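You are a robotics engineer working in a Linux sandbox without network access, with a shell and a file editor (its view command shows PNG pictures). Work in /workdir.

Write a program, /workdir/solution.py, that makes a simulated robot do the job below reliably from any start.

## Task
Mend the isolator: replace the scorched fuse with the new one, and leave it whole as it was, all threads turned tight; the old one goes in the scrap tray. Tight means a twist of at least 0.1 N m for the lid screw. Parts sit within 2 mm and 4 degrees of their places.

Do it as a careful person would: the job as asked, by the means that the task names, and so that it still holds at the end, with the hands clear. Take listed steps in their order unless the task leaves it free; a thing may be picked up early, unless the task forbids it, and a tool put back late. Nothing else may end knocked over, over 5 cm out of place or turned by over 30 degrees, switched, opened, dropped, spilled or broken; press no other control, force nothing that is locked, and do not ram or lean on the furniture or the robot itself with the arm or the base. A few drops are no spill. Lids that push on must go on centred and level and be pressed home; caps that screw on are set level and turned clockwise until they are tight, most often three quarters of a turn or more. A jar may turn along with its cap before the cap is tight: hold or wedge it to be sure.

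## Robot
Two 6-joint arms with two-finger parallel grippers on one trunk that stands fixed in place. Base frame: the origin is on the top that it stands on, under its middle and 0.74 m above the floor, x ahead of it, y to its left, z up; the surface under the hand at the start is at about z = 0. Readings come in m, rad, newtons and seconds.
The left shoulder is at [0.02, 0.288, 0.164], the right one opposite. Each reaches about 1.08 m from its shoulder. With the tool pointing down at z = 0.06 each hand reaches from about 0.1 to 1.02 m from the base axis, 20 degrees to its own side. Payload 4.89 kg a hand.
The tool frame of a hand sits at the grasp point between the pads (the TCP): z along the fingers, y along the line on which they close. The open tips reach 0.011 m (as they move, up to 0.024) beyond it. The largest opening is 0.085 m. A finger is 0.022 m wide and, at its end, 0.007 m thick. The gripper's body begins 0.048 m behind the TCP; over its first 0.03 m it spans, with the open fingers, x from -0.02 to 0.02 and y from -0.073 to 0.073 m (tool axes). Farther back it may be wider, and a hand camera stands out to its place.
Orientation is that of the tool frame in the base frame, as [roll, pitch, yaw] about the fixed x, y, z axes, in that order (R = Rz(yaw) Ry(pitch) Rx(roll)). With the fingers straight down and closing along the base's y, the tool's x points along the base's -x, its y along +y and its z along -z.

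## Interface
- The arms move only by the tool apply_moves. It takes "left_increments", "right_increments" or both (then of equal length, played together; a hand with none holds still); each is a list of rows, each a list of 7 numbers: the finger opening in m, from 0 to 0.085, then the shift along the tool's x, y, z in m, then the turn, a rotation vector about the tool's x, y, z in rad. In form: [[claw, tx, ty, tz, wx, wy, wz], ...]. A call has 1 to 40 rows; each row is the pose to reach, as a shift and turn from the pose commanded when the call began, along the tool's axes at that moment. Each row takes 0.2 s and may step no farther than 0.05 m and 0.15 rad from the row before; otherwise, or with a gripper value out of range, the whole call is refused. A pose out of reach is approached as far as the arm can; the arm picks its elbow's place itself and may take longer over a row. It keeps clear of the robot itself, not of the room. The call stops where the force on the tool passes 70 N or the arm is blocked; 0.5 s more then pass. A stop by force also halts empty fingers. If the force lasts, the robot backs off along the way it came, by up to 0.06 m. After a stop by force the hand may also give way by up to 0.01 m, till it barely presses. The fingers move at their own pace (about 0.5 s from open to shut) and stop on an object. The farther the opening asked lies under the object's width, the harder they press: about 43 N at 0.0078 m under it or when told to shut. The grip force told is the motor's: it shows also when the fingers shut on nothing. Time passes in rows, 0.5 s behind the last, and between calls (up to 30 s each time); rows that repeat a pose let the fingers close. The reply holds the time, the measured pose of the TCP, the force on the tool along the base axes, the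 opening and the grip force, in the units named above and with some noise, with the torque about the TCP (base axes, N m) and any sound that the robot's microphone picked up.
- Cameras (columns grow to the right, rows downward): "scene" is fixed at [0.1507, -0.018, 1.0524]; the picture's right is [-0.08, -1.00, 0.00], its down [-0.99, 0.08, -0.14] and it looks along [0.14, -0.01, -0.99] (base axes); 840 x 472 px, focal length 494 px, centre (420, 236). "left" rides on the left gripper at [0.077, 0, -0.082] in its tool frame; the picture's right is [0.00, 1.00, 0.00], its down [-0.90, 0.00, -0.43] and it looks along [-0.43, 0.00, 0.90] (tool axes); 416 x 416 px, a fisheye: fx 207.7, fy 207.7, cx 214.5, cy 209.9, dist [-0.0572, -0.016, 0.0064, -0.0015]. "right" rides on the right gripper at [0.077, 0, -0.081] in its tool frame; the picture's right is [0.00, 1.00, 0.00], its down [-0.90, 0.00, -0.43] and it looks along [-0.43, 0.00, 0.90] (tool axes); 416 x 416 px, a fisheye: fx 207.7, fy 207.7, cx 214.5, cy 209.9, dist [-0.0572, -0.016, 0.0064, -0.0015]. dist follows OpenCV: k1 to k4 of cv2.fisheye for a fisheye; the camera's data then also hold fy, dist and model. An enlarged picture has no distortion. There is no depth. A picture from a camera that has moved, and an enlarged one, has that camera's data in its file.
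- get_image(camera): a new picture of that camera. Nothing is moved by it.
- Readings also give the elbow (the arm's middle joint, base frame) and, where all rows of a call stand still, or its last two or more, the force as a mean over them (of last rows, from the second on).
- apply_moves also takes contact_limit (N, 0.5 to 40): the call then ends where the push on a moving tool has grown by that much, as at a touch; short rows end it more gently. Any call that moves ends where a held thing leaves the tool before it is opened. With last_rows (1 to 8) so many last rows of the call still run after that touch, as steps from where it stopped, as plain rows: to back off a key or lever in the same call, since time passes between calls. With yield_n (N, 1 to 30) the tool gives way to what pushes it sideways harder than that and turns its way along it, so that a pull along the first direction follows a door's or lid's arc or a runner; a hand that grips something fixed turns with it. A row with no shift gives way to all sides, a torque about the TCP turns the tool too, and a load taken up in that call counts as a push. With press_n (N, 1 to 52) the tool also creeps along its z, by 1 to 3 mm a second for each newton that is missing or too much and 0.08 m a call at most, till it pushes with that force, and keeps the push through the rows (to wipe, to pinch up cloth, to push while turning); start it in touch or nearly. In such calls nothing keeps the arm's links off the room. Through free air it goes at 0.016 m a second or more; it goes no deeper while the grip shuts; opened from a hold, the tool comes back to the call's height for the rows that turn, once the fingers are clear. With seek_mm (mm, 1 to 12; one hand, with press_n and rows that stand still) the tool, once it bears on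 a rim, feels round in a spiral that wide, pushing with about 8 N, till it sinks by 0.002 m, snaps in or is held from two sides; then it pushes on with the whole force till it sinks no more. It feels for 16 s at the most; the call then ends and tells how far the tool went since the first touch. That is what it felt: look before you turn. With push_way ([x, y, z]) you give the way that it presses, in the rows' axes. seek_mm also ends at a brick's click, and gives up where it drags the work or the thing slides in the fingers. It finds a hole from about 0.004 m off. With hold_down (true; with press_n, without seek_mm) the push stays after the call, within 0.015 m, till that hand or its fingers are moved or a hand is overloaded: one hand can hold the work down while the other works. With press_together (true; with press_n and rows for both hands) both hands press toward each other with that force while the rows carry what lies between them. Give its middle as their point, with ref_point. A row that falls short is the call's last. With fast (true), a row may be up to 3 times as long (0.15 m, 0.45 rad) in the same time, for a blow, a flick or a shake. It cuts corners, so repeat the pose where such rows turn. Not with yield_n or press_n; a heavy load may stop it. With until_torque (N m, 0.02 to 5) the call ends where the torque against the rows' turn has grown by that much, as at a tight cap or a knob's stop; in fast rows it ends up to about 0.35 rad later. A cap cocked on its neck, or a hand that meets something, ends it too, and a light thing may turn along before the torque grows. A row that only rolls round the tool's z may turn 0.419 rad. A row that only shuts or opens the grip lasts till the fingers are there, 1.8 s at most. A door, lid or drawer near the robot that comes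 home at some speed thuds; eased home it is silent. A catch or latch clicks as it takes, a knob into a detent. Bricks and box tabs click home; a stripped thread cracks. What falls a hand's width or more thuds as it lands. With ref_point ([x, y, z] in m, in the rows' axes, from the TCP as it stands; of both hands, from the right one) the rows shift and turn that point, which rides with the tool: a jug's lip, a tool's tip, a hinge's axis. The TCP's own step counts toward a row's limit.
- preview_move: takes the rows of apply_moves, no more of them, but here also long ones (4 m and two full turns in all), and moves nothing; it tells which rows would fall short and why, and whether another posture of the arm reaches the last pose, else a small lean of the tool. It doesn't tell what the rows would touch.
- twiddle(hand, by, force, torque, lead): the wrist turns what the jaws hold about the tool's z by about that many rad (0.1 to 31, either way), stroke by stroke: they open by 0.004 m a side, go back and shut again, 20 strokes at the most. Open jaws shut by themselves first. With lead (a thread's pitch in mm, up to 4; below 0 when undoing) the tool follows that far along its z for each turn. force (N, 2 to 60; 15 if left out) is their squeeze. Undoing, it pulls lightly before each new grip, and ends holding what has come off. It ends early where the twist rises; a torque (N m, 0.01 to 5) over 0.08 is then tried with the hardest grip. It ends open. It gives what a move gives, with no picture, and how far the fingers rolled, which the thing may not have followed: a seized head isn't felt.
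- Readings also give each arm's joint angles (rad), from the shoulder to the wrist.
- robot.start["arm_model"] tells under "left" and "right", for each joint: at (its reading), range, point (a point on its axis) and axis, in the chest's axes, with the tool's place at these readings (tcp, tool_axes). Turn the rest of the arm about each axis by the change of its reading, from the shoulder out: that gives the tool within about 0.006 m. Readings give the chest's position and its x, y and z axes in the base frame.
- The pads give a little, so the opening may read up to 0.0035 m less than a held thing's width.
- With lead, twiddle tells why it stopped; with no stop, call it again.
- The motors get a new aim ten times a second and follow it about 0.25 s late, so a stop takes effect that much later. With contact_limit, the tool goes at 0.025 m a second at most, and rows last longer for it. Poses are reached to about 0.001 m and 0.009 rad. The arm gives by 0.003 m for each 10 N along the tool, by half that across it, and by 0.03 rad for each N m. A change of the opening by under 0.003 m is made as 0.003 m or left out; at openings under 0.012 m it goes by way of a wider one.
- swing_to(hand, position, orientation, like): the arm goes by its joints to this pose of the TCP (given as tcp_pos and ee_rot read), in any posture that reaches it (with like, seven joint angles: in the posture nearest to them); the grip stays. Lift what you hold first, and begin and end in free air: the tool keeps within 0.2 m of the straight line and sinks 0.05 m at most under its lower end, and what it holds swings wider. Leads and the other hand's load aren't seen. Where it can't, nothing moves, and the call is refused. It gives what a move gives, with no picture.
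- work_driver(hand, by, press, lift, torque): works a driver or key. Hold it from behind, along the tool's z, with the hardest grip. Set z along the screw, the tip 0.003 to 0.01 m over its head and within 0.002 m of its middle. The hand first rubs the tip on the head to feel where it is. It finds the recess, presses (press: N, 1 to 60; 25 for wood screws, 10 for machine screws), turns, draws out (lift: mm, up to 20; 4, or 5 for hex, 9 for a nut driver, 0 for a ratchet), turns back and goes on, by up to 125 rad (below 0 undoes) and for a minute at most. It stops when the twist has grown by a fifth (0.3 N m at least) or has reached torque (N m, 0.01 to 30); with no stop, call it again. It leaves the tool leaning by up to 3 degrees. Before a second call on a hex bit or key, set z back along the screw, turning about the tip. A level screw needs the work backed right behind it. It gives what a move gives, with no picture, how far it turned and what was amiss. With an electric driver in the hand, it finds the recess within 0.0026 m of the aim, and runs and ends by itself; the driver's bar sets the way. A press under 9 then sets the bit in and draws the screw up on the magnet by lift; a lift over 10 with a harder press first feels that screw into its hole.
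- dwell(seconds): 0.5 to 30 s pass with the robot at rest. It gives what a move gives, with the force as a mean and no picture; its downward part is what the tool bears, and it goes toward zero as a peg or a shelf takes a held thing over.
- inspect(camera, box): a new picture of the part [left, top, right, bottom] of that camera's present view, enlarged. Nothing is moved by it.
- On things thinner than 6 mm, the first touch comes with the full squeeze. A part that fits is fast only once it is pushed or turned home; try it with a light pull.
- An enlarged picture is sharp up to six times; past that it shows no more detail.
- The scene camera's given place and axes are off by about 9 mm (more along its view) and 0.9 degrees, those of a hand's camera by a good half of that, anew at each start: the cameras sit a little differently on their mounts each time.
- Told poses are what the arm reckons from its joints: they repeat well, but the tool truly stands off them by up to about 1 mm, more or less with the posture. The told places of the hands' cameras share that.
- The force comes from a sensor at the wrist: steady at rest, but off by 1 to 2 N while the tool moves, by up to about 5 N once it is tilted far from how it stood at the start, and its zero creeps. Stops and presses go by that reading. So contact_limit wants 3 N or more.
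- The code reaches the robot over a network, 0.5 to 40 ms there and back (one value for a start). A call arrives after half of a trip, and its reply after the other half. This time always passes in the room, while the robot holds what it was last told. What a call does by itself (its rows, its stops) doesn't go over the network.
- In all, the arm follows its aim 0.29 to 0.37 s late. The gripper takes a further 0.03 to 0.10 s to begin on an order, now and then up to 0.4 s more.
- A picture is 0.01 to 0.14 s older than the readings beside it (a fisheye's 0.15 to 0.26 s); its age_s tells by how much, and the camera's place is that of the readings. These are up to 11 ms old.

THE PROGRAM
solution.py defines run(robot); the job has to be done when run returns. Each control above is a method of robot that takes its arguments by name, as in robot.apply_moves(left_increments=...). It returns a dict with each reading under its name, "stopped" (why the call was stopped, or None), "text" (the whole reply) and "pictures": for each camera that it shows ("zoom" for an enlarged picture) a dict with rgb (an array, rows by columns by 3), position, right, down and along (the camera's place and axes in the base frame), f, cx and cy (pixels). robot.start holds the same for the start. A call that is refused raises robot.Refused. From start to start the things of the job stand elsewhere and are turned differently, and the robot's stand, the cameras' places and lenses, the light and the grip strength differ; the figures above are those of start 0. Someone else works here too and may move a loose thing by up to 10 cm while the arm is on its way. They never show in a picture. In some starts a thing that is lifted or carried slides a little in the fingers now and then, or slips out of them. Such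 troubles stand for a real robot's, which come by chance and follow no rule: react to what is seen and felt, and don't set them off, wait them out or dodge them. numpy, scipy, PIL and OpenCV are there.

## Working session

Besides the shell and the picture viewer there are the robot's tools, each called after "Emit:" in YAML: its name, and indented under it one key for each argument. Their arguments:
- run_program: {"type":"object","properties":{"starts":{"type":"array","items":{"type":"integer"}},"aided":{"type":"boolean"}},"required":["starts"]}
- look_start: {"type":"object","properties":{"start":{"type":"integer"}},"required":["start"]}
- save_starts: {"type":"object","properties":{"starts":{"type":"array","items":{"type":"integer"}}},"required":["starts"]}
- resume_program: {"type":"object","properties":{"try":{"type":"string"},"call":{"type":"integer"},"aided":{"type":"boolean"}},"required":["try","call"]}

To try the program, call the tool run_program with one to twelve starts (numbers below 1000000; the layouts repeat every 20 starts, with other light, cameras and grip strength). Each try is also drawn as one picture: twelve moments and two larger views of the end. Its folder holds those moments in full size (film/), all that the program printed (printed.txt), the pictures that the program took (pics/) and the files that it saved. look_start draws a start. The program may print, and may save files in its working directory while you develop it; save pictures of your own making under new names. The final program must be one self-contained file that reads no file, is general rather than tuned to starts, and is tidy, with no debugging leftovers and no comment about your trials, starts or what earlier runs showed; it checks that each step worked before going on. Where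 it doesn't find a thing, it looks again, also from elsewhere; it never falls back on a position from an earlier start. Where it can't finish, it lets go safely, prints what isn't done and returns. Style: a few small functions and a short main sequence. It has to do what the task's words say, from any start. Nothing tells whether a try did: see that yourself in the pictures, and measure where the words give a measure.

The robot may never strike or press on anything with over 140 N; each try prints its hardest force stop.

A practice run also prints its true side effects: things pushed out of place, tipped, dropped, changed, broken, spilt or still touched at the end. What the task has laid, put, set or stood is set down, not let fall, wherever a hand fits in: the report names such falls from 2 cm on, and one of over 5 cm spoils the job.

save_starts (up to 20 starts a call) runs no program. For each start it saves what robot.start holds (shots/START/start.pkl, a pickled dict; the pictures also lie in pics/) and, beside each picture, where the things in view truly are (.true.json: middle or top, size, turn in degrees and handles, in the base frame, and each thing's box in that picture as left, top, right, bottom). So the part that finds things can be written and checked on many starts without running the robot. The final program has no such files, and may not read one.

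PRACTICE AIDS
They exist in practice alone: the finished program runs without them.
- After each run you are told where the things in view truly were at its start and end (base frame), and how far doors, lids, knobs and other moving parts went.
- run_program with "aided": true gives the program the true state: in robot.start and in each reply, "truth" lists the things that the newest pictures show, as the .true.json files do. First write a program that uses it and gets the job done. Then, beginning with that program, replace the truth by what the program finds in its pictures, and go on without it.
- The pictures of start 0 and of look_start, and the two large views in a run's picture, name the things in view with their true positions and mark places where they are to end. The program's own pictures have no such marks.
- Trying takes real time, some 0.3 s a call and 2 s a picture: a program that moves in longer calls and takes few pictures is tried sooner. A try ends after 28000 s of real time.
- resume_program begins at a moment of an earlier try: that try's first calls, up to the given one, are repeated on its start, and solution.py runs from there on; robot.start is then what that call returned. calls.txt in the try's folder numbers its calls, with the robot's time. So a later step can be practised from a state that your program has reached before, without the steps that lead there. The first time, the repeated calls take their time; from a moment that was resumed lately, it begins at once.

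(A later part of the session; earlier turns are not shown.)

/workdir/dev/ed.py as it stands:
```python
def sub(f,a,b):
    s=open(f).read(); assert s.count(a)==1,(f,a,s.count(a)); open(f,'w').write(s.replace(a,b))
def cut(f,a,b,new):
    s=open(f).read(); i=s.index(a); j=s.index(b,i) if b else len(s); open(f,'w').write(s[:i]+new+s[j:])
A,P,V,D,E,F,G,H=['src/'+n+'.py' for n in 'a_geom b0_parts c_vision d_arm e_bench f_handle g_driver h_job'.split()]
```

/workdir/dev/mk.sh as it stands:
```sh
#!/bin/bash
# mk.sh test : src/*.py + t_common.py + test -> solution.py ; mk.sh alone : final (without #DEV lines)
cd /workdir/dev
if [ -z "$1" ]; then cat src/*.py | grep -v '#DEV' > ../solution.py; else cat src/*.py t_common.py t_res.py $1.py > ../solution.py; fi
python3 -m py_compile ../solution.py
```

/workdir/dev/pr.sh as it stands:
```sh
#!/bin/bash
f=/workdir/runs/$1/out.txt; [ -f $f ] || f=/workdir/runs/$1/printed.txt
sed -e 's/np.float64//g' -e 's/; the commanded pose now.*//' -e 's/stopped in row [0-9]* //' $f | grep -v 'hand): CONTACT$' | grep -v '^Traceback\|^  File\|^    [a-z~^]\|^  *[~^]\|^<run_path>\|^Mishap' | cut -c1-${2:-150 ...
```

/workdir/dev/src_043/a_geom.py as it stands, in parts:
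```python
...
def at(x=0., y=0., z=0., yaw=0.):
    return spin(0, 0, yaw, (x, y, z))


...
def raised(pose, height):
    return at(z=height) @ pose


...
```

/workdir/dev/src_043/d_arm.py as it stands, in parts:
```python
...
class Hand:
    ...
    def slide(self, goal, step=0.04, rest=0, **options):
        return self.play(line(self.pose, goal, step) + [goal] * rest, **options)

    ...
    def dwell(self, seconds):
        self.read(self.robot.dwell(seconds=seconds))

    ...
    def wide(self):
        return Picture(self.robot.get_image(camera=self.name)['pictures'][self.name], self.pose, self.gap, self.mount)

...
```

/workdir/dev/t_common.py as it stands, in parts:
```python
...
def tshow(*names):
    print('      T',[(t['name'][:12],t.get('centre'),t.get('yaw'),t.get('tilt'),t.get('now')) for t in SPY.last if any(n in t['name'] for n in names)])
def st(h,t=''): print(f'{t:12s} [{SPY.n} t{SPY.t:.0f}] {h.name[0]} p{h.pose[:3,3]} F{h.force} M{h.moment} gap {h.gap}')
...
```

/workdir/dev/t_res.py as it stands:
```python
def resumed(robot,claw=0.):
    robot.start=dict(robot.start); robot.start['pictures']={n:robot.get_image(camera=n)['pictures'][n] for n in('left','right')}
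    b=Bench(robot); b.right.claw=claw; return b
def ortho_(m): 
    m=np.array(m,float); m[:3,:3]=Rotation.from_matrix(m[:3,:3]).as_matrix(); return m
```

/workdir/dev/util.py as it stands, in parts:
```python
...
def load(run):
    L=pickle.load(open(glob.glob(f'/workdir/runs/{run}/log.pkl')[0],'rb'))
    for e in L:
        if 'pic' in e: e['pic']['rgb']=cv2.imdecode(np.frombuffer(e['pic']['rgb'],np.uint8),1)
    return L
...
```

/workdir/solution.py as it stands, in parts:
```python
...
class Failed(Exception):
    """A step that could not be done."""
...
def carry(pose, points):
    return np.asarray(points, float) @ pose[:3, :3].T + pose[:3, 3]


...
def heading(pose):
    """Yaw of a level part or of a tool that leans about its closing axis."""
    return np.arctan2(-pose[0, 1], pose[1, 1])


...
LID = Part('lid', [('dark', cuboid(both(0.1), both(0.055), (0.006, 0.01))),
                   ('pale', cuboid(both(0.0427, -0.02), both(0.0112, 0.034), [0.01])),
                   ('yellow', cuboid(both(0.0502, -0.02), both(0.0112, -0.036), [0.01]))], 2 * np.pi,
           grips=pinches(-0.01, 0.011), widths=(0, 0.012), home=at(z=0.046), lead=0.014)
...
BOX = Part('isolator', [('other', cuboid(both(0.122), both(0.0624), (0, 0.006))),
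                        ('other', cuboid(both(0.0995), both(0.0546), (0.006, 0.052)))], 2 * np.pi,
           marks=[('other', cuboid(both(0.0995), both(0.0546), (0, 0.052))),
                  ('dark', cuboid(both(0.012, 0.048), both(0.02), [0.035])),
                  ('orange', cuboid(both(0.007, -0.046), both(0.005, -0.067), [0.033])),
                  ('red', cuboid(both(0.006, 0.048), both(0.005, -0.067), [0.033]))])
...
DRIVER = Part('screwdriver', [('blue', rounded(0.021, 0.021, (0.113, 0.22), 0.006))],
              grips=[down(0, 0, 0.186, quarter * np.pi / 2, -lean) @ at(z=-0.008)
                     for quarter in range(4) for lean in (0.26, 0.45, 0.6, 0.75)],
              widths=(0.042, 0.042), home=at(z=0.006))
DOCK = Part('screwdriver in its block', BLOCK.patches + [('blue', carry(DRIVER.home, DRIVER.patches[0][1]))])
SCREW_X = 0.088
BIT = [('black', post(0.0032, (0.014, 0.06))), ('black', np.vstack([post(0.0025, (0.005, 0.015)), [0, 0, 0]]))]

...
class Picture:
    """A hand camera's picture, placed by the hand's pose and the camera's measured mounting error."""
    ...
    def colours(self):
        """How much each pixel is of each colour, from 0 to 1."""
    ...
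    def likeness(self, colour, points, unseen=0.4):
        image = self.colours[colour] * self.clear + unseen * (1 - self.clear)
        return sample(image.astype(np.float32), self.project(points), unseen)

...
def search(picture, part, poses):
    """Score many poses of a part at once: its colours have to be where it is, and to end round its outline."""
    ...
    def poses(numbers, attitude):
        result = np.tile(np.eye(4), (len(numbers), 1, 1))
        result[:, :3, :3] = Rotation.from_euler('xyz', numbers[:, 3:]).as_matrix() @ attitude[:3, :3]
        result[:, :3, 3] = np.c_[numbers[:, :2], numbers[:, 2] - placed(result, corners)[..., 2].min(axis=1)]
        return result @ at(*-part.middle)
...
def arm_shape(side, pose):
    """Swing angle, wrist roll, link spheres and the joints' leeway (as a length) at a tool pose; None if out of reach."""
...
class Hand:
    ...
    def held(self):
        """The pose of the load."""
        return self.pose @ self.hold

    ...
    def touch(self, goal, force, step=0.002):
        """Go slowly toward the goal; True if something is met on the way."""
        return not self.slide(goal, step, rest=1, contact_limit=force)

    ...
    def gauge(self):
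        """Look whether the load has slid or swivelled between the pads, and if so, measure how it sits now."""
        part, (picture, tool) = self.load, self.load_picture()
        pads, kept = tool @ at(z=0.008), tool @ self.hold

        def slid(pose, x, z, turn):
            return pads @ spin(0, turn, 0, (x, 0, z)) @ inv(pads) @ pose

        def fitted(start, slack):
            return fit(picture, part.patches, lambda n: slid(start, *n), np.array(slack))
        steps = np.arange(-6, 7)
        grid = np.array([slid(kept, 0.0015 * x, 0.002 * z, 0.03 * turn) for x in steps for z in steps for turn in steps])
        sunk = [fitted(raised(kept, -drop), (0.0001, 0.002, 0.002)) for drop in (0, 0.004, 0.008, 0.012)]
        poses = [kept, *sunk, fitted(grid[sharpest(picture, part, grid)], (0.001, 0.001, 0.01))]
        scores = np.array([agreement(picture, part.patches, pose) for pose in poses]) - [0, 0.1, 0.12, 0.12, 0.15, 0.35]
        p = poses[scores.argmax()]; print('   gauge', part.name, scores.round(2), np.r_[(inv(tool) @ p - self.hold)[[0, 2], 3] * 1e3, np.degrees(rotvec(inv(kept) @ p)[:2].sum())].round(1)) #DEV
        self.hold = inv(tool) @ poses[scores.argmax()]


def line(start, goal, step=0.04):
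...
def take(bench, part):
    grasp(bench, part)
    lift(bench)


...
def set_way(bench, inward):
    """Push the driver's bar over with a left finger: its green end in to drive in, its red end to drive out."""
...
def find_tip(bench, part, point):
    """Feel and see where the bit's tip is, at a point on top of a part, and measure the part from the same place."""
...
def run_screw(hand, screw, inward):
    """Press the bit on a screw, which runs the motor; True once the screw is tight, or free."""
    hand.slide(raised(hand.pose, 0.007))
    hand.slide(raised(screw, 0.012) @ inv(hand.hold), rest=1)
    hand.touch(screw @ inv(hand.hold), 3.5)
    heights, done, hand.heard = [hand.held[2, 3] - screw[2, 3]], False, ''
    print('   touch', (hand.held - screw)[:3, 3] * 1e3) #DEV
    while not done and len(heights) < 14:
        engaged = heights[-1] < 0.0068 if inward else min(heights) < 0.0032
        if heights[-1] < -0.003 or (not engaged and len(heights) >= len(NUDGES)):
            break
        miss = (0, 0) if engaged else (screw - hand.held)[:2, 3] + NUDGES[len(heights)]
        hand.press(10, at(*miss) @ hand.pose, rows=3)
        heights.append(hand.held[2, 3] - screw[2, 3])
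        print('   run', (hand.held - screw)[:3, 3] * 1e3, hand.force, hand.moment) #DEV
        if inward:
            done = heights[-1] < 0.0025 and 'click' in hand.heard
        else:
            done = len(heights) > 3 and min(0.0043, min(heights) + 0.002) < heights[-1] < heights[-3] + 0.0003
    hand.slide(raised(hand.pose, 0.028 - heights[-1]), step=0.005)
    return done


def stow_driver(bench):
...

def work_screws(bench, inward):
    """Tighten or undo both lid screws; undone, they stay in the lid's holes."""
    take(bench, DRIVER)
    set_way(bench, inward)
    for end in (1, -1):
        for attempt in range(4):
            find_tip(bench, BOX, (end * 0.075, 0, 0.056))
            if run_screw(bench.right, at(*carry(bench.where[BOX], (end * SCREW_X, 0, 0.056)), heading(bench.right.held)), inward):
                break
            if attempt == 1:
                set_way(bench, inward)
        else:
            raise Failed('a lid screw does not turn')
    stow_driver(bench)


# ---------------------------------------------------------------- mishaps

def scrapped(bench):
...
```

```bash
cd /workdir/dev; cat > w1.py <<'E'
import pickle,sys,numpy as np,cv2
sys.path.insert(0,'/workdir')
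from solution import *
L=pickle.load(open('/workdir/runs/045_start107/log.pkl','rb'))
for i,e in enumerate(L):
    if e['tag'].startswith(('tighten','press the plug')):
        t=[x for x in e['truth'] or [] if x['name']=='isolator']
        print(i,e.get('kind'),e.get('part'),e['pose'][:3,3].round(3),np.degrees(heading(e['pose'])).round(),np.round(arm_shape(1,e['pose'])[:2],2),t and (t[0]['centre'],t[0]['yaw']))
E
python3 w1.py; ls ../runs/045_start107/
```

```text
62 sight screwdriver [ 0.297 -0.411  0.307] -73.0 [-0.32 -0.94] ([0.308, -0.137, 0.026], -19.0)
63 gauge screwdriver [ 0.31  -0.442  0.2  ] -74.0 [-0.46 -0.81] ([0.308, -0.137, 0.026], -19.0)
64 gauge screwdriver [ 0.3   -0.102  0.328] 90.0 [0.42 1.14] ([0.308, -0.137, 0.026], -19.0)
65 sight lid [ 0.38  -0.156  0.279] 30.0 [0.33 0.18] ([0.308, -0.137, 0.026], -19.0)
66 gauge screwdriver [ 0.38  -0.156  0.279] 30.0 [0.33 0.18] ([0.308, -0.137, 0.026], -19.0)
67 tip None [ 0.379 -0.156  0.256] 30.0 [0.33 0.19] ([0.308, -0.137, 0.026], -19.0)
68 sight lid [ 0.379 -0.156  0.256] 30.0 [0.33 0.19] ([0.308, -0.137, 0.026], -19.0)
69 sight lid [ 0.237 -0.107  0.28 ] 30.0 [ 0.71 -0.18] ([0.307, -0.138, 0.026], -20.0)
70 gauge screwdriver [ 0.237 -0.107  0.28 ] 30.0 [ 0.71 -0.18] ([0.307, -0.138, 0.026], -20.0)
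71 tip None [ 0.238 -0.106  0.256] 30.0 [ 0.71 -0.18] ([0.307, -0.138, 0.026], -20.0)
72 sight lid [ 0.238 -0.106  0.256] 30.0 [ 0.71 -0.18] ([0.307, -0.138, 0.026], -20.0)
73 sight tool block [ 0.302 -0.421  0.294] -73.0 [-0.37 -0.89] ([0.297, -0.137, 0.026], -20.0)
74 gauge screwdriver [ 0.302 -0.421  0.294] -73.0 [-0.37 -0.89] ([0.297, -0.137, 0.026], -20.0)
75 tip None [ 0.3  -0.42  0.27] -74.0 [-0.36 -0.9 ] ([0.297, -0.137, 0.026], -20.0)
76 sight tool block [ 0.3  -0.42  0.27] -74.0 [-0.36 -0.9 ] ([0.297, -0.137, 0.026], -20.0)
77 sight tool block [ 0.3   -0.421  0.294] -73.0 [-0.37 -0.89] ([0.297, -0.137, 0.026], -20.0)
78 gauge screwdriver [ 0.3   -0.421  0.294] -73.0 [-0.37 -0.89] ([0.297, -0.137, 0.026], -20.0)
79 tip None [ 0.3  -0.42  0.27] -74.0 [-0.37 -0.9 ] ([0.297, -0.137, 0.026], -20.0)
80 sight tool block [ 0.3  -0.42  0.27] -74.0 [-0.37 -0.9 ] ([0.297, -0.137, 0.026], -20.0)
81 sight lid [ 0.301 -0.128  0.175] -20.0 [ 0.52 -0.86] ([0.297, -0.137, 0.026], -20.0)
82 sight lid [ 0.289 -0.127  0.174] -20.0 [ 0.54 -0.88] ([0.297, -0.137, 0.026], -20.0)
83 sight plug [ 0.37  -0.01   0.167] 70.0 [0.66 0.57] ([0.297, -0.137, 0.026], -20.0)
84 gauge plug [ 0.37  -0.01   0.058] 70.0 [0.66 0.57] ([0.297, -0.137, 0.026], -20.0)
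85 gauge plug [ 0.344 -0.145  0.163] 70.0 [0.42 0.81] ([0.297, -0.137, 0.026], -20.0)
calls.txt
film
film.png
log.pkl
out.txt
pics
printed.txt
solution.py
```

View /workdir/runs/045_start107/film.png

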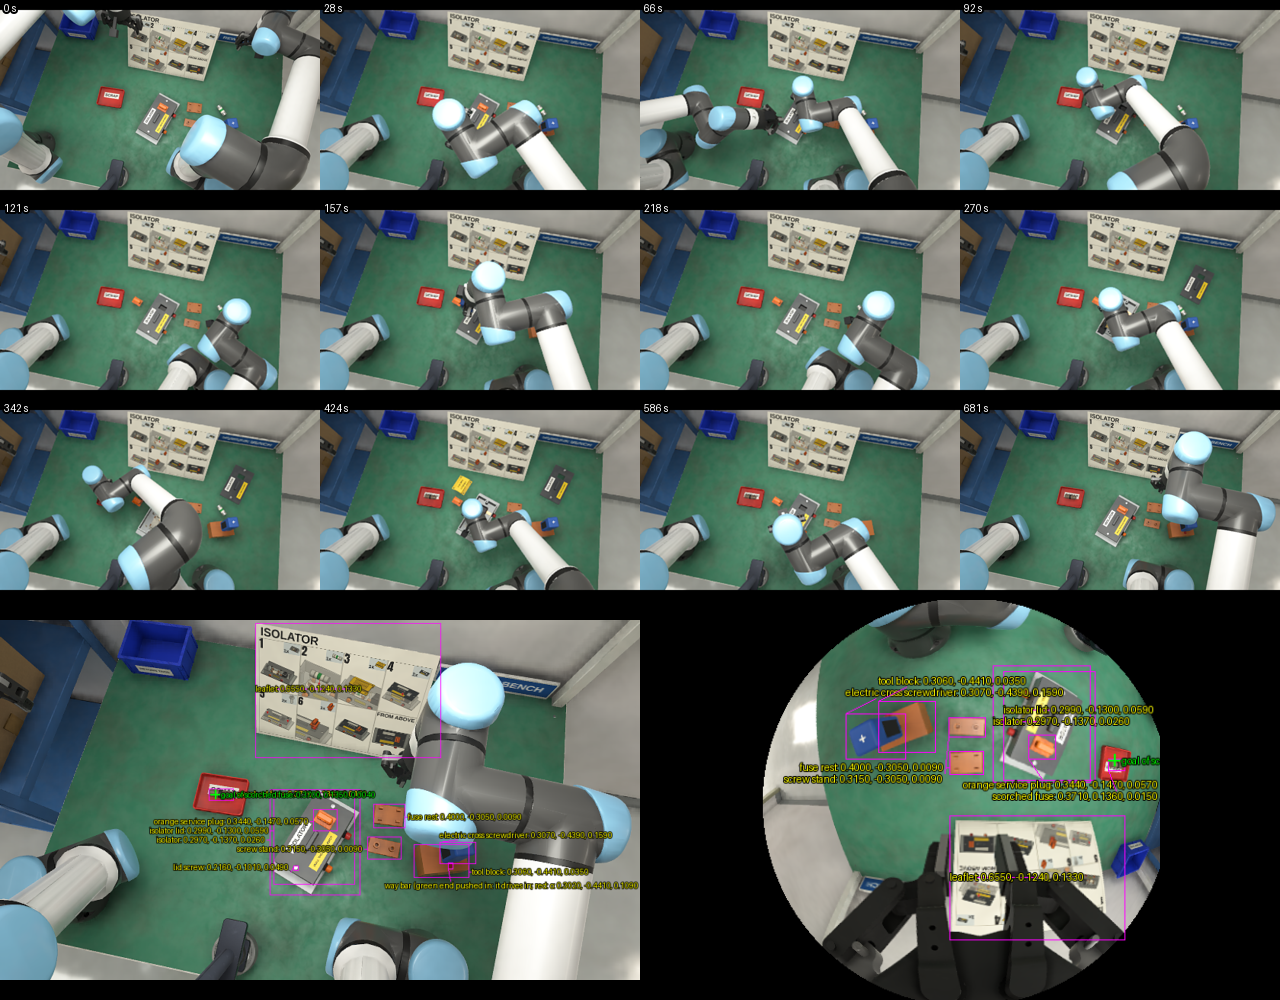

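```bash
cd /workdir/dev; cat > t12.py <<'E'

def main(robot):
    b=resumed(robot,0); r=b.right
    r.dwell(0.5); st(r,'start')
    for k in range(6):
        r.slide(raised(r.pose,0.005),step=0.005); st(r,'rise'); r.wide(); tshow('isolator')
    print('== end')
E
./mk.sh t12; python3 - <<'E'
import pickle,glob,numpy as np
for f in sorted(glob.glob('/workdir/runs/04[135]*/log.pkl')):
    L=pickle.load(open(f,'rb')); last=None; out=[]
    for e in L:
        t=[x for x in e['truth'] or [] if x['name']=='isolator']
        if t:
            c=np.array(t[0]['centre'])
            if last is not None and np.linalg.norm(c-last)>0.0025: out.append((e['tag'][:14],e.get('kind'),e.get('part'),((c-last)*1e3).round()))
            last=c
    if out: print(f.split('/')[3],out)
E
```

```text
041_start0 [('tighten the li', 'sight', 'tool block', array([ 213., -264.,   46.])), ('tighten the li', None, None, array([ 39., -16.,   2.])), ('tighten the li', None, None, array([-80., -74., -48.]))]
041_start10 [('tighten the li', 'sight', 'tool block', array([  35., -394.,   46.]))]
043_start8 [('tighten the li', 'sight', 'lid', array([-3.,  0.,  0.]))]
045_start107 [('tighten the li', 'sight', 'tool block', array([-10.,   1.,   0.]))]
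```

Emit:
resume_program:
  try: "045_start107"
  call: 368
  aided: true

```text
start 107: the program ran to its end; ended at 604 s after 15 calls; force stops 0; side effects: wj drivers power is still touched; picture: runs/046_start107/film.png
truly, at the start (base frame, m): isolator middle [0.308, -0.137, 0.026], turned -19.0 degrees; isolator lid middle [0.31, -0.131, 0.059], turned -19.0 degrees; new fuse middle [0.411, -0.443, 0.011], turned -136.0 degrees; lid screw middle [0.227, -0.102, 0.049], turned -19.0 degrees; lid screw middle [0.393, -0.16, 0.049], turned -19.0 degrees; orange service plug middle [0.355, -0.146, 0.057], turned -19.0 degrees; scrap top [0.37, 0.135, 0.004], turned -88.0 degrees; electric cross screwdriver middle [0.306, -0.442, 0.159], turned -73.0 degrees; leaflet middle [0.655, -0.124, 0.133], turned -91.0 degrees; way bar (green end pushed in: it drives in; red: o middle [0.302, -0.444, 0.108], slid to 0.005 (shut -0.005, open 0.005); electric cross screwdriver shaft middle [0.307, -0.442, 0.055], turned to -0.0 degrees (shut 0.0, open 360.0); fuse rest middle [0.4, -0.305, 0.009], turned -87.0 degrees; tool block middle [0.307, -0.442, 0.035], turned -73.0 degrees; scrap tray middle [0.37, 0.135, 0.011], turned -88.0 degrees; screw stand middle [0.315, -0.305, 0.009], turned -92.0 degrees
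truly, at the end (base frame, m): isolator middle [0.307, -0.138, 0.026], turned -20.0 degrees; isolator lid middle [0.309, -0.131, 0.059], turned -19.0 degrees; lid screw middle [0.227, -0.102, 0.049], turned 22.0 degrees; orange service plug middle [0.37, -0.01, 0.027], turned -19.0 degrees; scorched fuse middle [0.371, 0.136, 0.015], turned -88.0 degrees; scrap top [0.37, 0.135, 0.004], turned -88.0 degrees; electric cross screwdriver middle [0.227, -0.102, 0.236], turned 30.0 degrees; way bar (green end pushed in: it drives in; red: o middle [0.23, -0.106, 0.185], slid to 0.005 (shut -0.005, open 0.005); electric cross screwdriver shaft middle [0.227, -0.102, 0.132], turned to 2415.4 degrees (shut 0.0, open 360.0); screw stand middle [0.315, -0.305, 0.009], turned -92.0 degrees; fuse rest middle [0.4, -0.305, 0.009], turned -87.0 degrees; scrap tray middle [0.37, 0.135, 0.011], turned -88.0 degrees; tool block middle [0.306, -0.441, 0.035], turned -73.0 degrees
truly, parts that move: way bar (green end pushed in: it drives in; red: o slides from -5 (shut) to 5 (open) mm: 5 at the start, -5 to 5 on the way, 5 at the end; electric cross screwdriver shaft turns from 0 (shut) to 360 (open) degrees: -0 at the start, -0 to 5477.1 on the way, 2415.4 at the end
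['== end'] [] == end
```

```bash
cd /workdir/dev; ./pr.sh 046_start107 200; for r in 041_start0 041_start10; do ./pr.sh $r 130 | sed -n '/== tighten/,$p' | grep -v 'sight\|gauge\|bias' | head -36; done
```

```text
start        [3 t598] r p[ 0.2255 -0.1018  0.251 ] F[-1.1 -0.1  5.3] M[-0.08  0.03  0.41] gap 0.0422
rise         [4 t599] r p[ 0.2257 -0.1026  0.2509] F[-1.   0.9 -2.9] M[ 0.1  -0.03  0.27] gap 0.0422
      T [('isolator', [0.307, -0.138, 0.026], -20.0, 0, None), ('isolator lid', [0.309, -0.131, 0.059], -19.0, 0, None)]
rise         [6 t600] r p[ 0.2258 -0.1023  0.2515] F[ -0.2   0.6 -16.8] M[ 0.08 -0.07  0.25] gap 0.0422
      T [('isolator', [0.307, -0.138, 0.026], -20.0, 0, None), ('isolator lid', [0.31, -0.131, 0.059], -19.0, 0, None)]
rise         [8 t601] r p[ 0.226  -0.1021  0.257 ] F[  0.6  -0.1 -17.8] M[-0.03 -0.32  0.21] gap 0.0422
      T [('isolator', [0.308, -0.138, 0.029], -20.0, 2, None), ('isolator lid', [0.311, -0.132, 0.062], -19.0, 2, None)]
rise         [10 t602] r p[ 0.2253 -0.102   0.2664] F[-0.8  0.  -3.8] M[ 0.02 -0.14  0.01] gap 0.0422
      T [('isolator', [0.307, -0.138, 0.026], -20.0, 0, None), ('isolator lid', [0.309, -0.131, 0.059], -19.0, 0, None)]
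rise         [12 t603] r p[ 0.2257 -0.1025  0.2717] F[-1.2  0.2 -3.9] M[-0.01 -0.17  0.  ] gap 0.0422
      T [('isolator', [0.307, -0.138, 0.026], -20.0, 0, None), ('isolator lid', [0.309, -0.131, 0.059], -19.0, 0, None)]
rise         [14 t604] r p[ 0.2257 -0.1025  0.2769] F[-0.5  0.  -3.9] M[ 0.02 -0.09  0.02] gap 0.0422
      T [('isolator', [0.307, -0.138, 0.026], -20.0, 0, None), ('isolator lid', [0.309, -0.131, 0.059], -19.0, 0, None)]
== end
== tighten the lid screws 266 458
grasp        [274 t475] r p[ 0.4366 -0.4003  0.2004] F[-2.2  0.4  3.4] M[-0.05 -0.26 -0.01] gap 0.042
   [286 t502] heard: click
bar          [286 t502] l p[ 0.322  -0.0956  0.2347] F[-1.8  0.  -1.2] M[-0.14 -0.03 -0.05] gap 0.0852
   tip touch [0.3781 0.8166 0.348 ]
   tip [ 0.6595 -0.1623  0.0015] 0.78
   touch [-0.3531 -0.6759  0.3886]
   run [-0.9908 -1.1686 -1.7152] [-1.3  0.7  4. ] [-0.43  0.26 -0.09]
   run [-1.137  -1.442  -1.2153] [ 1.   1.2 -0.2] [-0.18 -0.02 -0.08]
   run [-0.8913 -0.9669 -1.3152] [-1.8  0.1  8.3] [-0.49  0.27 -0.07]
   run [-0.5538 -0.8739 -1.3114] [-1.2 -0.1  5.9] [-0.4   0.23 -0.05]
   run [-0.6538 -0.8739 -1.4114] [-2.8  0.5  8.8] [-0.51  0.32 -0.07]
   run [-0.3686 -0.7055 -1.2091] [0.1 0.1 6.9] [-0.26  0.14 -0.03]
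   run [-0.1686 -0.8055 -1.3091] [-0.4  0.1  6. ] [-0.28  0.04 -0.05]
   run [ 0.1687 -0.6121 -1.404 ] [1.1 1.7 3.5] [-0.08 -0.21 -0.08]
   run [ 0.0561 -0.2394 -1.5029] [-1.  -1.   8.5] [-0.51  0.34 -0.03]
   run [-0.0439 -0.2394 -1.5029] [0.2 0.6 4.9] [-0.38  0.01 -0.07]
   run [-0.0439 -0.4394 -1.2029] [-0.7 -0.4  7.8] [-0.3   0.17 -0.03]
   run [-0.2439 -0.7394 -1.2029] [0.  0.2 5.1] [-0.27  0.04 -0.06]
   run [-0.2439 -0.7394 -1.2029] [-1.3  0.1  7.6] [-0.27 -0.1  -0.06]
   tip touch [ 0.4891  0.1774 -0.1043]
   tip [-1.6116 -0.7241  0.0035] 0.79
   touch [ 0.719  -1.1178  0.4153]
   run [-1.0896 -0.6838 -1.1934] [-2.5  0.5  6.4] [-0.42  0.38 -0.06]
   run [-0.9612 -0.6522 -1.0908] [-1.3  0.1  7.2] [-0.31  0.36 -0.03]
   run [-0.9612 -0.7522 -0.9908] [-0.9  0.   6.4] [-0.28  0.32 -0.05]
   run [-0.8925 -0.6558 -0.9889] [-0.5  0.   6.4] [-0.25  0.29 -0.04]
   run [-0.7925 -0.6558 -0.9889] [-0.9  0.1  6. ] [-0.18  0.2  -0.07]
   run [-0.8912 -0.6573 -1.0889] [-1.3  0.3  8.1] [-0.28  0.29 -0.02]
   run [-0.6567 -0.661  -0.8847] [-0.8 -0.3  7.6] [-0.25  0.36 -0.03]
   run [-0.6567 -0.661  -0.8847] [0.6 1.5 2.4] [ 0.05 -0.28 -0.07]
   run [-0.3163 -0.4721 -1.0797] [-1.3  0.1  7.1] [-0.19  0.08 -0.05]
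   run [-0.3196 -0.4677 -0.8797] [-0.7  0.3  6.9] [-0.21  0.08 -0.04]
   run [-0.3163 -0.5721 -0.9797] [-1.4  0.2  8.8] [-0.19  0.35 -0.02]
   run [-0.0475 -0.2758 -1.2769] [-1.1  0.1  8. ] [-0.21  0.22 -0.07]
   run [ 0.2033  0.0432 -1.7696] [-0.5  1.4  4.8] [-0.2  -0.13 -0.07]
== tighten the lid screws 355 585
grasp        [361 t597] r p[ 0.2386 -0.466   0.1994] F[-0.1  0.6  0.2] M[-0.1   0.    0.01] gap 0.0419
   [373 t624] heard: click
bar          [373 t624] l p[ 0.3222 -0.0962  0.2348] F[-3.9  0.3  1.5] M[ 0.04 -0.05  0.16] gap 0.0851
   tip touch [ 0.5292 -0.1913  0.6203]
   tip [1.7286 0.2839 0.0101] 0.69
   touch [-0.549   0.8102  0.3703]
   run [ 0.027   0.6042 -7.4323] [ 0.9  0.9 -1.4] [-0.23  0.17 -0.02]
   run [ -0.5379   0.1104 -11.2404] [1.8 0.8 2.3] [-0.18  0.17  0.01]
   run [ -0.4334   0.0062 -13.7404] [0.8 1.7 3.8] [-0.28  0.09 -0.06]
   run [ -0.5334   0.1062 -15.6404] [1.2 1.4 3.4] [-0.22  0.12 -0.03]
   run [ -0.3334   0.0062 -17.4404] [0.8 1.3 3.7] [-0.23  0.1  -0.05]
   run [ -0.0972   0.0981 -19.2343] [0.5 1.6 3.5] [-0.25  0.03 -0.07]
   run [ -0.2972   0.3981 -21.3343] [0.6 1.7 3.9] [-0.27  0.04 -0.07]
   run [ -0.3972   0.1981 -22.8343] [0.6 1.6 3.8] [-0.23  0.02 -0.05]
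   run [ -0.0972   0.0981 -24.3343] [0.3 1.9 4.1] [-0.29  0.02 -0.08]
   run [ -0.0972   0.2981 -25.6343] [0.1 1.5 3.8] [-0.26  0.04 -0.08]
   run [ -0.2379   0.1104 -27.1404] [0.5 1.8 4.4] [-0.28  0.11 -0.06]
   run [ -0.2379   0.1104 -28.5404] [0.1 1.6 4.7] [-0.27  0.08 -0.07]
   run [ -0.0021   0.4029 -28.8343] [-0.5  1.7  7.9] [-0.3   0.11 -0.08]
   tip touch [0.1323 0.3041 0.0744]
   tip [-0.0764  0.1116 -0.0002] 0.69
   touch [ 0.0284 -0.1502  0.0001]
   run [ 0.5284  0.0498 -8.3999] [ 0.2  1.  -1.4] [-0.17  0.13 -0.03]
   run [  0.2519   0.4557 -11.4   ] [0.9 1.5 2. ] [-0.21  0.24 -0.03]
   run [  0.2519   0.6557 -13.8   ] [0.4 1.  4.2] [-0.2   0.18 -0.03]
   run [  0.2284   0.1498 -14.9999] [0.1 1.2 3.9] [-0.24  0.14 -0.05]
   run [  0.3637   0.2434 -17.2919] [0.5 1.6 4. ] [-0.24  0.12 -0.05]
   run [  0.3637   0.2434 -18.6919] [0.4 1.1 4.2] [-0.19  0.06 -0.03]
   run [  0.499   0.637 -19.983] [0.8 1.7 4.1] [-0.23  0.09 -0.05]
   run [  0.699   0.537 -21.283] [0.6 1.7 4.2] [-0.22  0.07 -0.06]
   run [  0.799   0.437 -22.583] [0.6 1.1 4.1] [-0.18  0.09 -0.03]
   run [  0.4637   0.1434 -23.5919] [0.4 1.7 4.4] [-0.27  0.1  -0.06]
   run [  0.5637   0.4434 -25.0919] [0.6 1.3 4. ] [-0.22  0.11 -0.04]
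   run [  0.3637   0.3434 -26.9919] [0.7 1.4 4.2] [-0.22  0.11 -0.04]
   run [  0.699   0.637 -28.283] [0.5 1.6 4.3] [-0.24  0.06 -0.06]
```

```bash
cd /workdir/dev; cat > t12.py <<'E'

def main(robot):
    b=resumed(robot,0); r=b.right
    st(r,'start'); r.slide(raised(r.pose,0.004)); st(r,'eased')
    c=at(0.227,-0.102)
    for k in range(12):
        r.slide(c@at(yaw=0.015)@inv(c)@r.pose); st(r,'turn %.3f'%heading(r.pose)); r.wide(); tshow('lid screw','shaft')
    print('== end')
E
./mk.sh t12
```

```text
(no output)
```

Emit:
resume_program:
  try: "045_start107"
  call: 368
  aided: true

```text
start 107: the program ran to its end; ended at 609 s after 27 calls; force stops 0; side effects: wj drivers power is still touched; picture: runs/047_start107/film.png
truly, at the start (base frame, m): isolator middle [0.308, -0.137, 0.026], turned -19.0 degrees; isolator lid middle [0.31, -0.131, 0.059], turned -19.0 degrees; new fuse middle [0.411, -0.443, 0.011], turned -136.0 degrees; lid screw middle [0.227, -0.102, 0.049], turned -19.0 degrees; lid screw middle [0.393, -0.16, 0.049], turned -19.0 degrees; orange service plug middle [0.355, -0.146, 0.057], turned -19.0 degrees; scrap top [0.37, 0.135, 0.004], turned -88.0 degrees; electric cross screwdriver middle [0.306, -0.442, 0.159], turned -73.0 degrees; leaflet middle [0.655, -0.124, 0.133], turned -91.0 degrees; way bar (green end pushed in: it drives in; red: o middle [0.302, -0.444, 0.108], slid to 0.005 (shut -0.005, open 0.005); electric cross screwdriver shaft middle [0.307, -0.442, 0.055], turned to -0.0 degrees (shut 0.0, open 360.0); fuse rest middle [0.4, -0.305, 0.009], turned -87.0 degrees; tool block middle [0.307, -0.442, 0.035], turned -73.0 degrees; scrap tray middle [0.37, 0.135, 0.011],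 turned -88.0 degrees; screw stand middle [0.315, -0.305, 0.009], turned -92.0 degrees
truly, at the end (base frame, m): isolator middle [0.307, -0.138, 0.026], turned -20.0 degrees; isolator lid middle [0.309, -0.131, 0.059], turned -19.0 degrees; orange service plug middle [0.37, -0.01, 0.027], turned -19.0 degrees; scorched fuse middle [0.371, 0.136, 0.015], turned -88.0 degrees; scrap top [0.37, 0.135, 0.004], turned -88.0 degrees; electric cross screwdriver middle [0.227, -0.102, 0.21], turned 40.0 degrees; way bar (green end pushed in: it drives in; red: o middle [0.23, -0.106, 0.159], slid to 0.005 (shut -0.005, open 0.005); electric cross screwdriver shaft middle [0.227, -0.102, 0.106], turned to 2415.3 degrees (shut 0.0, open 360.0); screw stand middle [0.315, -0.305, 0.009], turned -92.0 degrees; fuse rest middle [0.4, -0.305, 0.009], turned -87.0 degrees; scrap tray middle [0.37, 0.135, 0.011], turned -88.0 degrees; tool block middle [0.306, -0.441, 0.035], turned -73.0 degrees
truly, parts that move: way bar (green end pushed in: it drives in; red: o slides from -5 (shut) to 5 (open) mm: 5 at the start, 5 to 5 on the way, 5 at the end; electric cross screwdriver shaft turns from 0 (shut) to 360 (open) degrees: -0 at the start, -0 to 2415.3 on the way, 2415.3 at the end
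['== end'] [] == end
```

```bash
cd /workdir/dev; ./pr.sh 047_start107 200
```

```text
start        [2 t0] r p[ 0.2258 -0.1019  0.251 ] F[-1.   0.2  5.2] M[-0.03 -0.08  0.3 ] gap 0.0422
eased        [3 t598] r p[ 0.2257 -0.1024  0.2511] F[-0.9  0.5 -0.3] M[ 0.13 -0.01  0.44] gap 0.0422
turn 0.539   [4 t598] r p[ 0.2257 -0.1025  0.2511] F[-0.4  0.  -0.5] M[ 0.03 -0.06  0.13] gap 0.0422
      T [('electric cro', [0.227, -0.102, 0.106], None, None, 2415.3)]
turn 0.555   [6 t599] r p[ 0.2257 -0.1025  0.2511] F[-0.6  0.1  0.1] M[-0.02 -0.08  0.04] gap 0.0422
      T [('electric cro', [0.227, -0.102, 0.106], None, None, 2415.3)]
turn 0.563   [8 t600] r p[ 0.2257 -0.1025  0.2511] F[-0.5  0.2 -0.1] M[ 0.02 -0.07  0.03] gap 0.0422
      T [('electric cro', [0.227, -0.102, 0.106], None, None, 2415.3)]
turn 0.582   [10 t601] r p[ 0.2257 -0.1025  0.2511] F[-1.1 -0.4  0.7] M[-0.05 -0.05  0.03] gap 0.0422
      T [('electric cro', [0.227, -0.102, 0.106], None, None, 2415.3)]
turn 0.602   [12 t602] r p[ 0.2257 -0.1026  0.2511] F[-0.6  0.5 -0.4] M[ 0.02 -0.17  0.01] gap 0.0422
      T [('electric cro', [0.227, -0.102, 0.106], None, None, 2415.3)]
turn 0.610   [14 t603] r p[ 0.2257 -0.1026  0.2511] F[-0.7  0.  -0.3] M[ 0.   -0.11  0.01] gap 0.0422
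      T [('electric cro', [0.227, -0.102, 0.106], None, None, 2415.3)]
turn 0.630   [16 t604] r p[ 0.2258 -0.1027  0.2511] F[-0.4  0.  -0.6] M[ 0.07 -0.08  0.02] gap 0.0422
      T [('electric cro', [0.227, -0.102, 0.106], None, None, 2415.3)]
turn 0.638   [18 t605] r p[ 0.2258 -0.1027  0.2511] F[-0.6  0.  -0.4] M[ 0.04 -0.1   0.03] gap 0.0422
      T [('electric cro', [0.227, -0.102, 0.106], None, None, 2415.3)]
turn 0.658   [20 t606] r p[ 0.2258 -0.1027  0.2511] F[-0.5  0.1 -0.2] M[ 0.03 -0.09  0.02] gap 0.0422
      T [('electric cro', [0.227, -0.102, 0.106], None, None, 2415.3)]
turn 0.672   [22 t607] r p[ 0.2258 -0.1027  0.2511] F[-0.5  0.2 -0.2] M[ 0.03 -0.11  0.01] gap 0.0422
      T [('electric cro', [0.227, -0.102, 0.106], None, None, 2415.3)]
turn 0.687   [24 t608] r p[ 0.2258 -0.1027  0.2511] F[-0.7  0.2 -0.1] M[ 0.01 -0.11  0.01] gap 0.0422
      T [('electric cro', [0.227, -0.102, 0.106], None, None, 2415.3)]
turn 0.702   [26 t608] r p[ 0.2258 -0.1027  0.2511] F[-0.9  0.  -0.1] M[-0.01 -0.13  0.01] gap 0.0422
      T [('electric cro', [0.227, -0.102, 0.106], None, None, 2415.3)]
== end
```

```bash
cd /workdir/dev; cat > t12.py <<'E'

def main(robot):
    b=resumed(robot,0); r=b.right
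    st(r,'start'); r.slide(raised(r.pose,0.004)); st(r,'eased')
    c=at(0.227,-0.102)
    r.slide(c@at(yaw=0.12)@inv(c)@r.pose); st(r,'turn %.3f'%heading(r.pose))
    for k in range(8):
        r.slide(raised(r.pose,0.003),step=0.005); st(r,'rise'); r.wide(); tshow('lid screw')
    print('== end')
E
./mk.sh t12
```

```text
(no output)
```

Emit:
resume_program:
  try: "045_start107"
  call: 368
  aided: true

```text
start 107: the program ran to its end; ended at 606 s after 20 calls; force stops 0; side effects: wj drivers power is still touched; picture: runs/048_start107/film.png
truly, at the start (base frame, m): isolator middle [0.308, -0.137, 0.026], turned -19.0 degrees; isolator lid middle [0.31, -0.131, 0.059], turned -19.0 degrees; new fuse middle [0.411, -0.443, 0.011], turned -136.0 degrees; lid screw middle [0.227, -0.102, 0.049], turned -19.0 degrees; lid screw middle [0.393, -0.16, 0.049], turned -19.0 degrees; orange service plug middle [0.355, -0.146, 0.057], turned -19.0 degrees; scrap top [0.37, 0.135, 0.004], turned -88.0 degrees; electric cross screwdriver middle [0.306, -0.442, 0.159], turned -73.0 degrees; leaflet middle [0.655, -0.124, 0.133], turned -91.0 degrees; way bar (green end pushed in: it drives in; red: o middle [0.302, -0.444, 0.108], slid to 0.005 (shut -0.005, open 0.005); electric cross screwdriver shaft middle [0.307, -0.442, 0.055], turned to -0.0 degrees (shut 0.0, open 360.0); fuse rest middle [0.4, -0.305, 0.009], turned -87.0 degrees; tool block middle [0.307, -0.442, 0.035], turned -73.0 degrees; scrap tray middle [0.37, 0.135, 0.011], turned -88.0 degrees; screw stand middle [0.315, -0.305, 0.009], turned -92.0 degrees
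truly, at the end (base frame, m): isolator middle [0.307, -0.138, 0.026], turned -20.0 degrees; isolator lid middle [0.309, -0.131, 0.059], turned -19.0 degrees; orange service plug middle [0.37, -0.01, 0.027], turned -19.0 degrees; scorched fuse middle [0.371, 0.136, 0.015], turned -88.0 degrees; scrap top [0.37, 0.135, 0.004], turned -88.0 degrees; electric cross screwdriver middle [0.227, -0.102, 0.234], turned 37.0 degrees; way bar (green end pushed in: it drives in; red: o middle [0.23, -0.106, 0.183], slid to 0.005 (shut -0.005, open 0.005); electric cross screwdriver shaft middle [0.226, -0.102, 0.13], turned to 2415.3 degrees (shut 0.0, open 360.0); screw stand middle [0.315, -0.305, 0.009], turned -92.0 degrees; fuse rest middle [0.4, -0.305, 0.009], turned -87.0 degrees; scrap tray middle [0.37, 0.135, 0.011], turned -88.0 degrees; tool block middle [0.306, -0.441, 0.035], turned -73.0 degrees
truly, parts that move: way bar (green end pushed in: it drives in; red: o slides from -5 (shut) to 5 (open) mm: 5 at the start, 5 to 5 on the way, 5 at the end; electric cross screwdriver shaft turns from 0 (shut) to 360 (open) degrees: -0 at the start, -0 to 2415.3 on the way, 2415.3 at the end
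['== end'] [] == end
```

```bash
cd /workdir/dev; ./pr.sh 048_start107 200
```

```text
start        [2 t0] r p[ 0.2258 -0.1019  0.251 ] F[-1.   0.2  5.2] M[-0.03 -0.08  0.3 ] gap 0.0422
eased        [3 t598] r p[ 0.2257 -0.1024  0.2511] F[-1.   0.7 -0.3] M[ 0.09 -0.02  0.43] gap 0.0422
turn 0.642   [4 t598] r p[ 0.226  -0.1029  0.2511] F[-0.5  0.  -3.7] M[ 0.04 -0.09  0.03] gap 0.0422
rise         [5 t599] r p[ 0.226  -0.1027  0.2532] F[-0.8 -0.1 -4. ] M[ 0.04 -0.14  0.02] gap 0.0422
      T []
rise         [7 t600] r p[ 0.226  -0.1028  0.2564] F[-0.4  0.2 -3.9] M[ 0.   -0.07  0.02] gap 0.0422
      T []
rise         [9 t601] r p[ 0.2259 -0.1028  0.2593] F[-0.8  0.1 -4.1] M[ 0.02 -0.13  0.01] gap 0.0422
      T []
rise         [11 t602] r p[ 0.2259 -0.1027  0.2624] F[-0.6  0.2 -3.9] M[ 0.   -0.11  0.01] gap 0.0422
      T []
rise         [13 t603] r p[ 0.2262 -0.1025  0.2657] F[-1.  -0.3 -4.1] M[ 0.06 -0.15  0.02] gap 0.0422
      T [('lid screw', [0.227, -0.102, 0.049], 22.0, 0, None)]
rise         [15 t604] r p[ 0.2253 -0.1026  0.2686] F[-0.6 -0.1 -4.3] M[ 0.05 -0.1   0.02] gap 0.0422
      T []
rise         [17 t605] r p[ 0.2251 -0.1029  0.2715] F[-0.6  0.2 -4.3] M[ 0.01 -0.12  0.01] gap 0.0422
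      T []
rise         [19 t606] r p[ 0.2254 -0.1026  0.2748] F[-0.6 -0.4 -4.2] M[ 0.1  -0.1   0.03] gap 0.0422
      T []
== end
```

```bash
cd /workdir/dev; cat > e51.py <<'E'
from ed import *
sub(D,'''"""Look whether the load has slid or swivelled between the pads, and if so, measure how it sits now."""''','''"""Look whether the load has slid or swivelled between the pads; if so, measure how it sits now and give True."""''')
sub(D,'''        self.hold = inv(tool) @ poses[scores.argmax()]
''','''        self.hold = inv(tool) @ poses[scores.argmax()]
        return scores.argmax() > 0
''')
sub(G,'''    hand.touch(screw @ inv(hand.hold), 3.5)
''','''    if hand.gauge():
        return False
    hand.touch(screw @ inv(hand.hold), 3.5)
''')
sub(G,'''            done = len(heights) > 3 and min(0.0043, min(heights) + 0.002) < heights[-1] < heights[-3] + 0.0003
    hand.slide(raised(hand.pose, 0.028 - heights[-1]), step=0.005)
    return done
''','''            steady = len(heights) > 3 and abs(heights[-1] - heights[-3]) < 0.0003
            done = steady and heights[-1] > min(0.0043, min(heights) + 0.002)
    return done


def draw_out(hand, inward):
    """Take the push and then the twist off the bit, so that it doesn't bind in the screw, and lift it clear of the lid."""
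    hand.slide(raised(hand.pose, 0.004))
    hand.slide(hand.held @ at(yaw=0.05 if inward else -0.05) @ inv(hand.hold))
    hand.slide(raised(hand.pose, LID_TOP + 0.027 - hand.held[2, 3]), step=0.005)
''')
cut(G,"def work_screws",None,'''def work_screws(bench, inward):
    """Tighten or undo both lid screws; undone, they stay in the lid's holes."""
    hand = bench.right
    take(bench, DRIVER)
    set_way(bench, inward)
    for end in (1, -1):
        for attempt in range(5):
            find_tip(bench, BOX, (end * 0.075, 0, LID_TOP))
            done = run_screw(hand, at(*carry(bench.where[BOX], (end * SCREW_X, 0, LID_TOP)), heading(hand.held)), inward)
            draw_out(hand, inward)
            if done:
                break
            if attempt == 1:
                set_way(bench, inward)
        else:
            raise Failed('a lid screw does not turn')
    stow_driver(bench)
''')
sub(P,"SCREW_X = 0.088\n","SCREW_X, LID_TOP = 0.088, 0.056\n")
E
PYTHONPATH=. python3 e51.py; ./mk.sh t5
grep -h 'spot ' ../runs/04[135]*/out.txt | sed 's/(array.*) / /; s/None//' | awk '{n=$2" "$3; if ($3 ~ /^[0-9]/) n=$2; print n, $NF}' | sort | awk '{k=$1; v[k]=v[k]" "sprintf("%.2f",$NF)} END{for(k in v) print k, v[k]}'
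cat > w2.py <<'E'
import pickle,sys,numpy as np,cv2
sys.path.insert(0,'/workdir')
import solution as S
from solution import *
S.SPY=None
L=pickle.load(open('/workdir/runs/045_start116/log.pkl','rb'))
def pic(e): return Picture(dict(e['pic'],rgb=cv2.imdecode(np.frombuffer(e['pic']['rgb'],np.uint8),-1)),e['pose'],e['gap'],e['mount'])
P=[pic(e) for e in L[:3]]
pose=at(0.275,-0.115,0.046,np.radians(-105))
for p in P:
    print([(c,p.likeness(c,carry(pose,pts)).mean().round(2)) for c,pts in LID.spots], search(p,LID,pose[None]))
im=np.vstack([np.hstack([p.data['rgb'][...,::-1] for p in P]),np.hstack([np.uint8(255*np.dstack([p.colours[c] for c in('dark','pale','yellow')])) for p in P])])
cv2.imwrite('/workdir/pics/w2.png',im)
E
python3 w2.py
```

```text
scrap  0.94 0.94 0.95 0.95 0.95 0.96 0.96 0.96 0.96 0.96 0.96 0.96 0.96 0.96 0.96 0.96 0.96 0.96 0.96 0.96 0.96 0.96 0.96 0.96 0.96 0.96 0.96 0.96 0.96 0.96 0.96 0.96 0.96 0.96
guard  0.91 0.93
new  0.65 0.81 0.85 0.85 0.86 0.86 0.86 0.86 0.87 0.87 0.87 0.87 0.87 0.87 0.88 0.88 0.88 0.88 0.89 0.90 0.90 0.90 0.90 0.90 0.91 0.91 0.91 0.91 0.91 0.92 0.92 0.92 0.92 0.94 0.94 0.95 0.95
lid  0.48 0.48 0.48 0.48 0.49 0.49 0.50 0.50 0.50 0.51 0.51 0.51 0.51 0.52 0.52 0.52 0.52 0.52 0.52 0.52 0.52 0.53 0.53 0.53 0.53 0.54 0.58 0.60 0.69 0.73 0.73 0.74 0.74 0.75 0.75 0.75 0.75 0.75 0.75 0.75 0.75 0.76 0.76 0.76 0.76 0.76 0.76 0.76 0.76 0.76 0.76 0.76 0.76 0.77 0.77 0.77 0.77 0.77 0.77 0.77 0.77 0.77 0.77 0.77 0.77 0.77 0.77 0.77 0.77 0.77 0.77 0.77 0.77 0.77 0.77 0.77 0.77 0.77 0.77 0.78 0.78 0.78 0.78 0.78 0.78 0.78 0.78 0.78 0.78 0.79 0.79 0.79 0.80 0.81 0.81 0.81 0.82 0.82 0.82 0.84 0.84 0.84 0.84 0.85 0.85 0.85 0.86 0.86 0.86 0.87 0.87 0.87 0.88 0.88 0.89 0.89 0.91 0.91
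scorched  0.88
screwdriver  0.32 0.32 0.32 0.32 0.32 0.32 0.38 0.38 0.84 0.86 0.86 0.86 0.86 0.87 0.87 0.87 0.87 0.87 0.87 0.87 0.88 0.88 0.88 0.88 0.88 0.88 0.88 0.89 0.89 0.89 0.89 0.89 0.90 0.90 0.90 0.90 0.91 0.91 0.91 0.91 0.91 0.91 0.91 0.91 0.92 0.92 0.92 0.93 0.93 0.93 0.93 0.93 0.93 0.94 0.94 0.94 0.94 0.94 0.94 0.94 0.94 0.95 0.95 0.95 0.95 0.95 0.95 0.95 0.96 0.96 0.96 0.96 0.96 0.96 0.96 0.96
tool  0.41 0.73 0.99
plug  1.00
[('dark', np.float32(0.61)), ('pale', np.float32(0.98)), ('yellow', np.float32(0.84))] [0.4044]
[('dark', np.float32(0.66)), ('pale', np.float32(0.98)), ('yellow', np.float32(0.12))] [0.446]
[('dark', np.float32(0.91)), ('pale', np.float32(0.69)), ('yellow', np.float32(0.49))] [0.4972]
```

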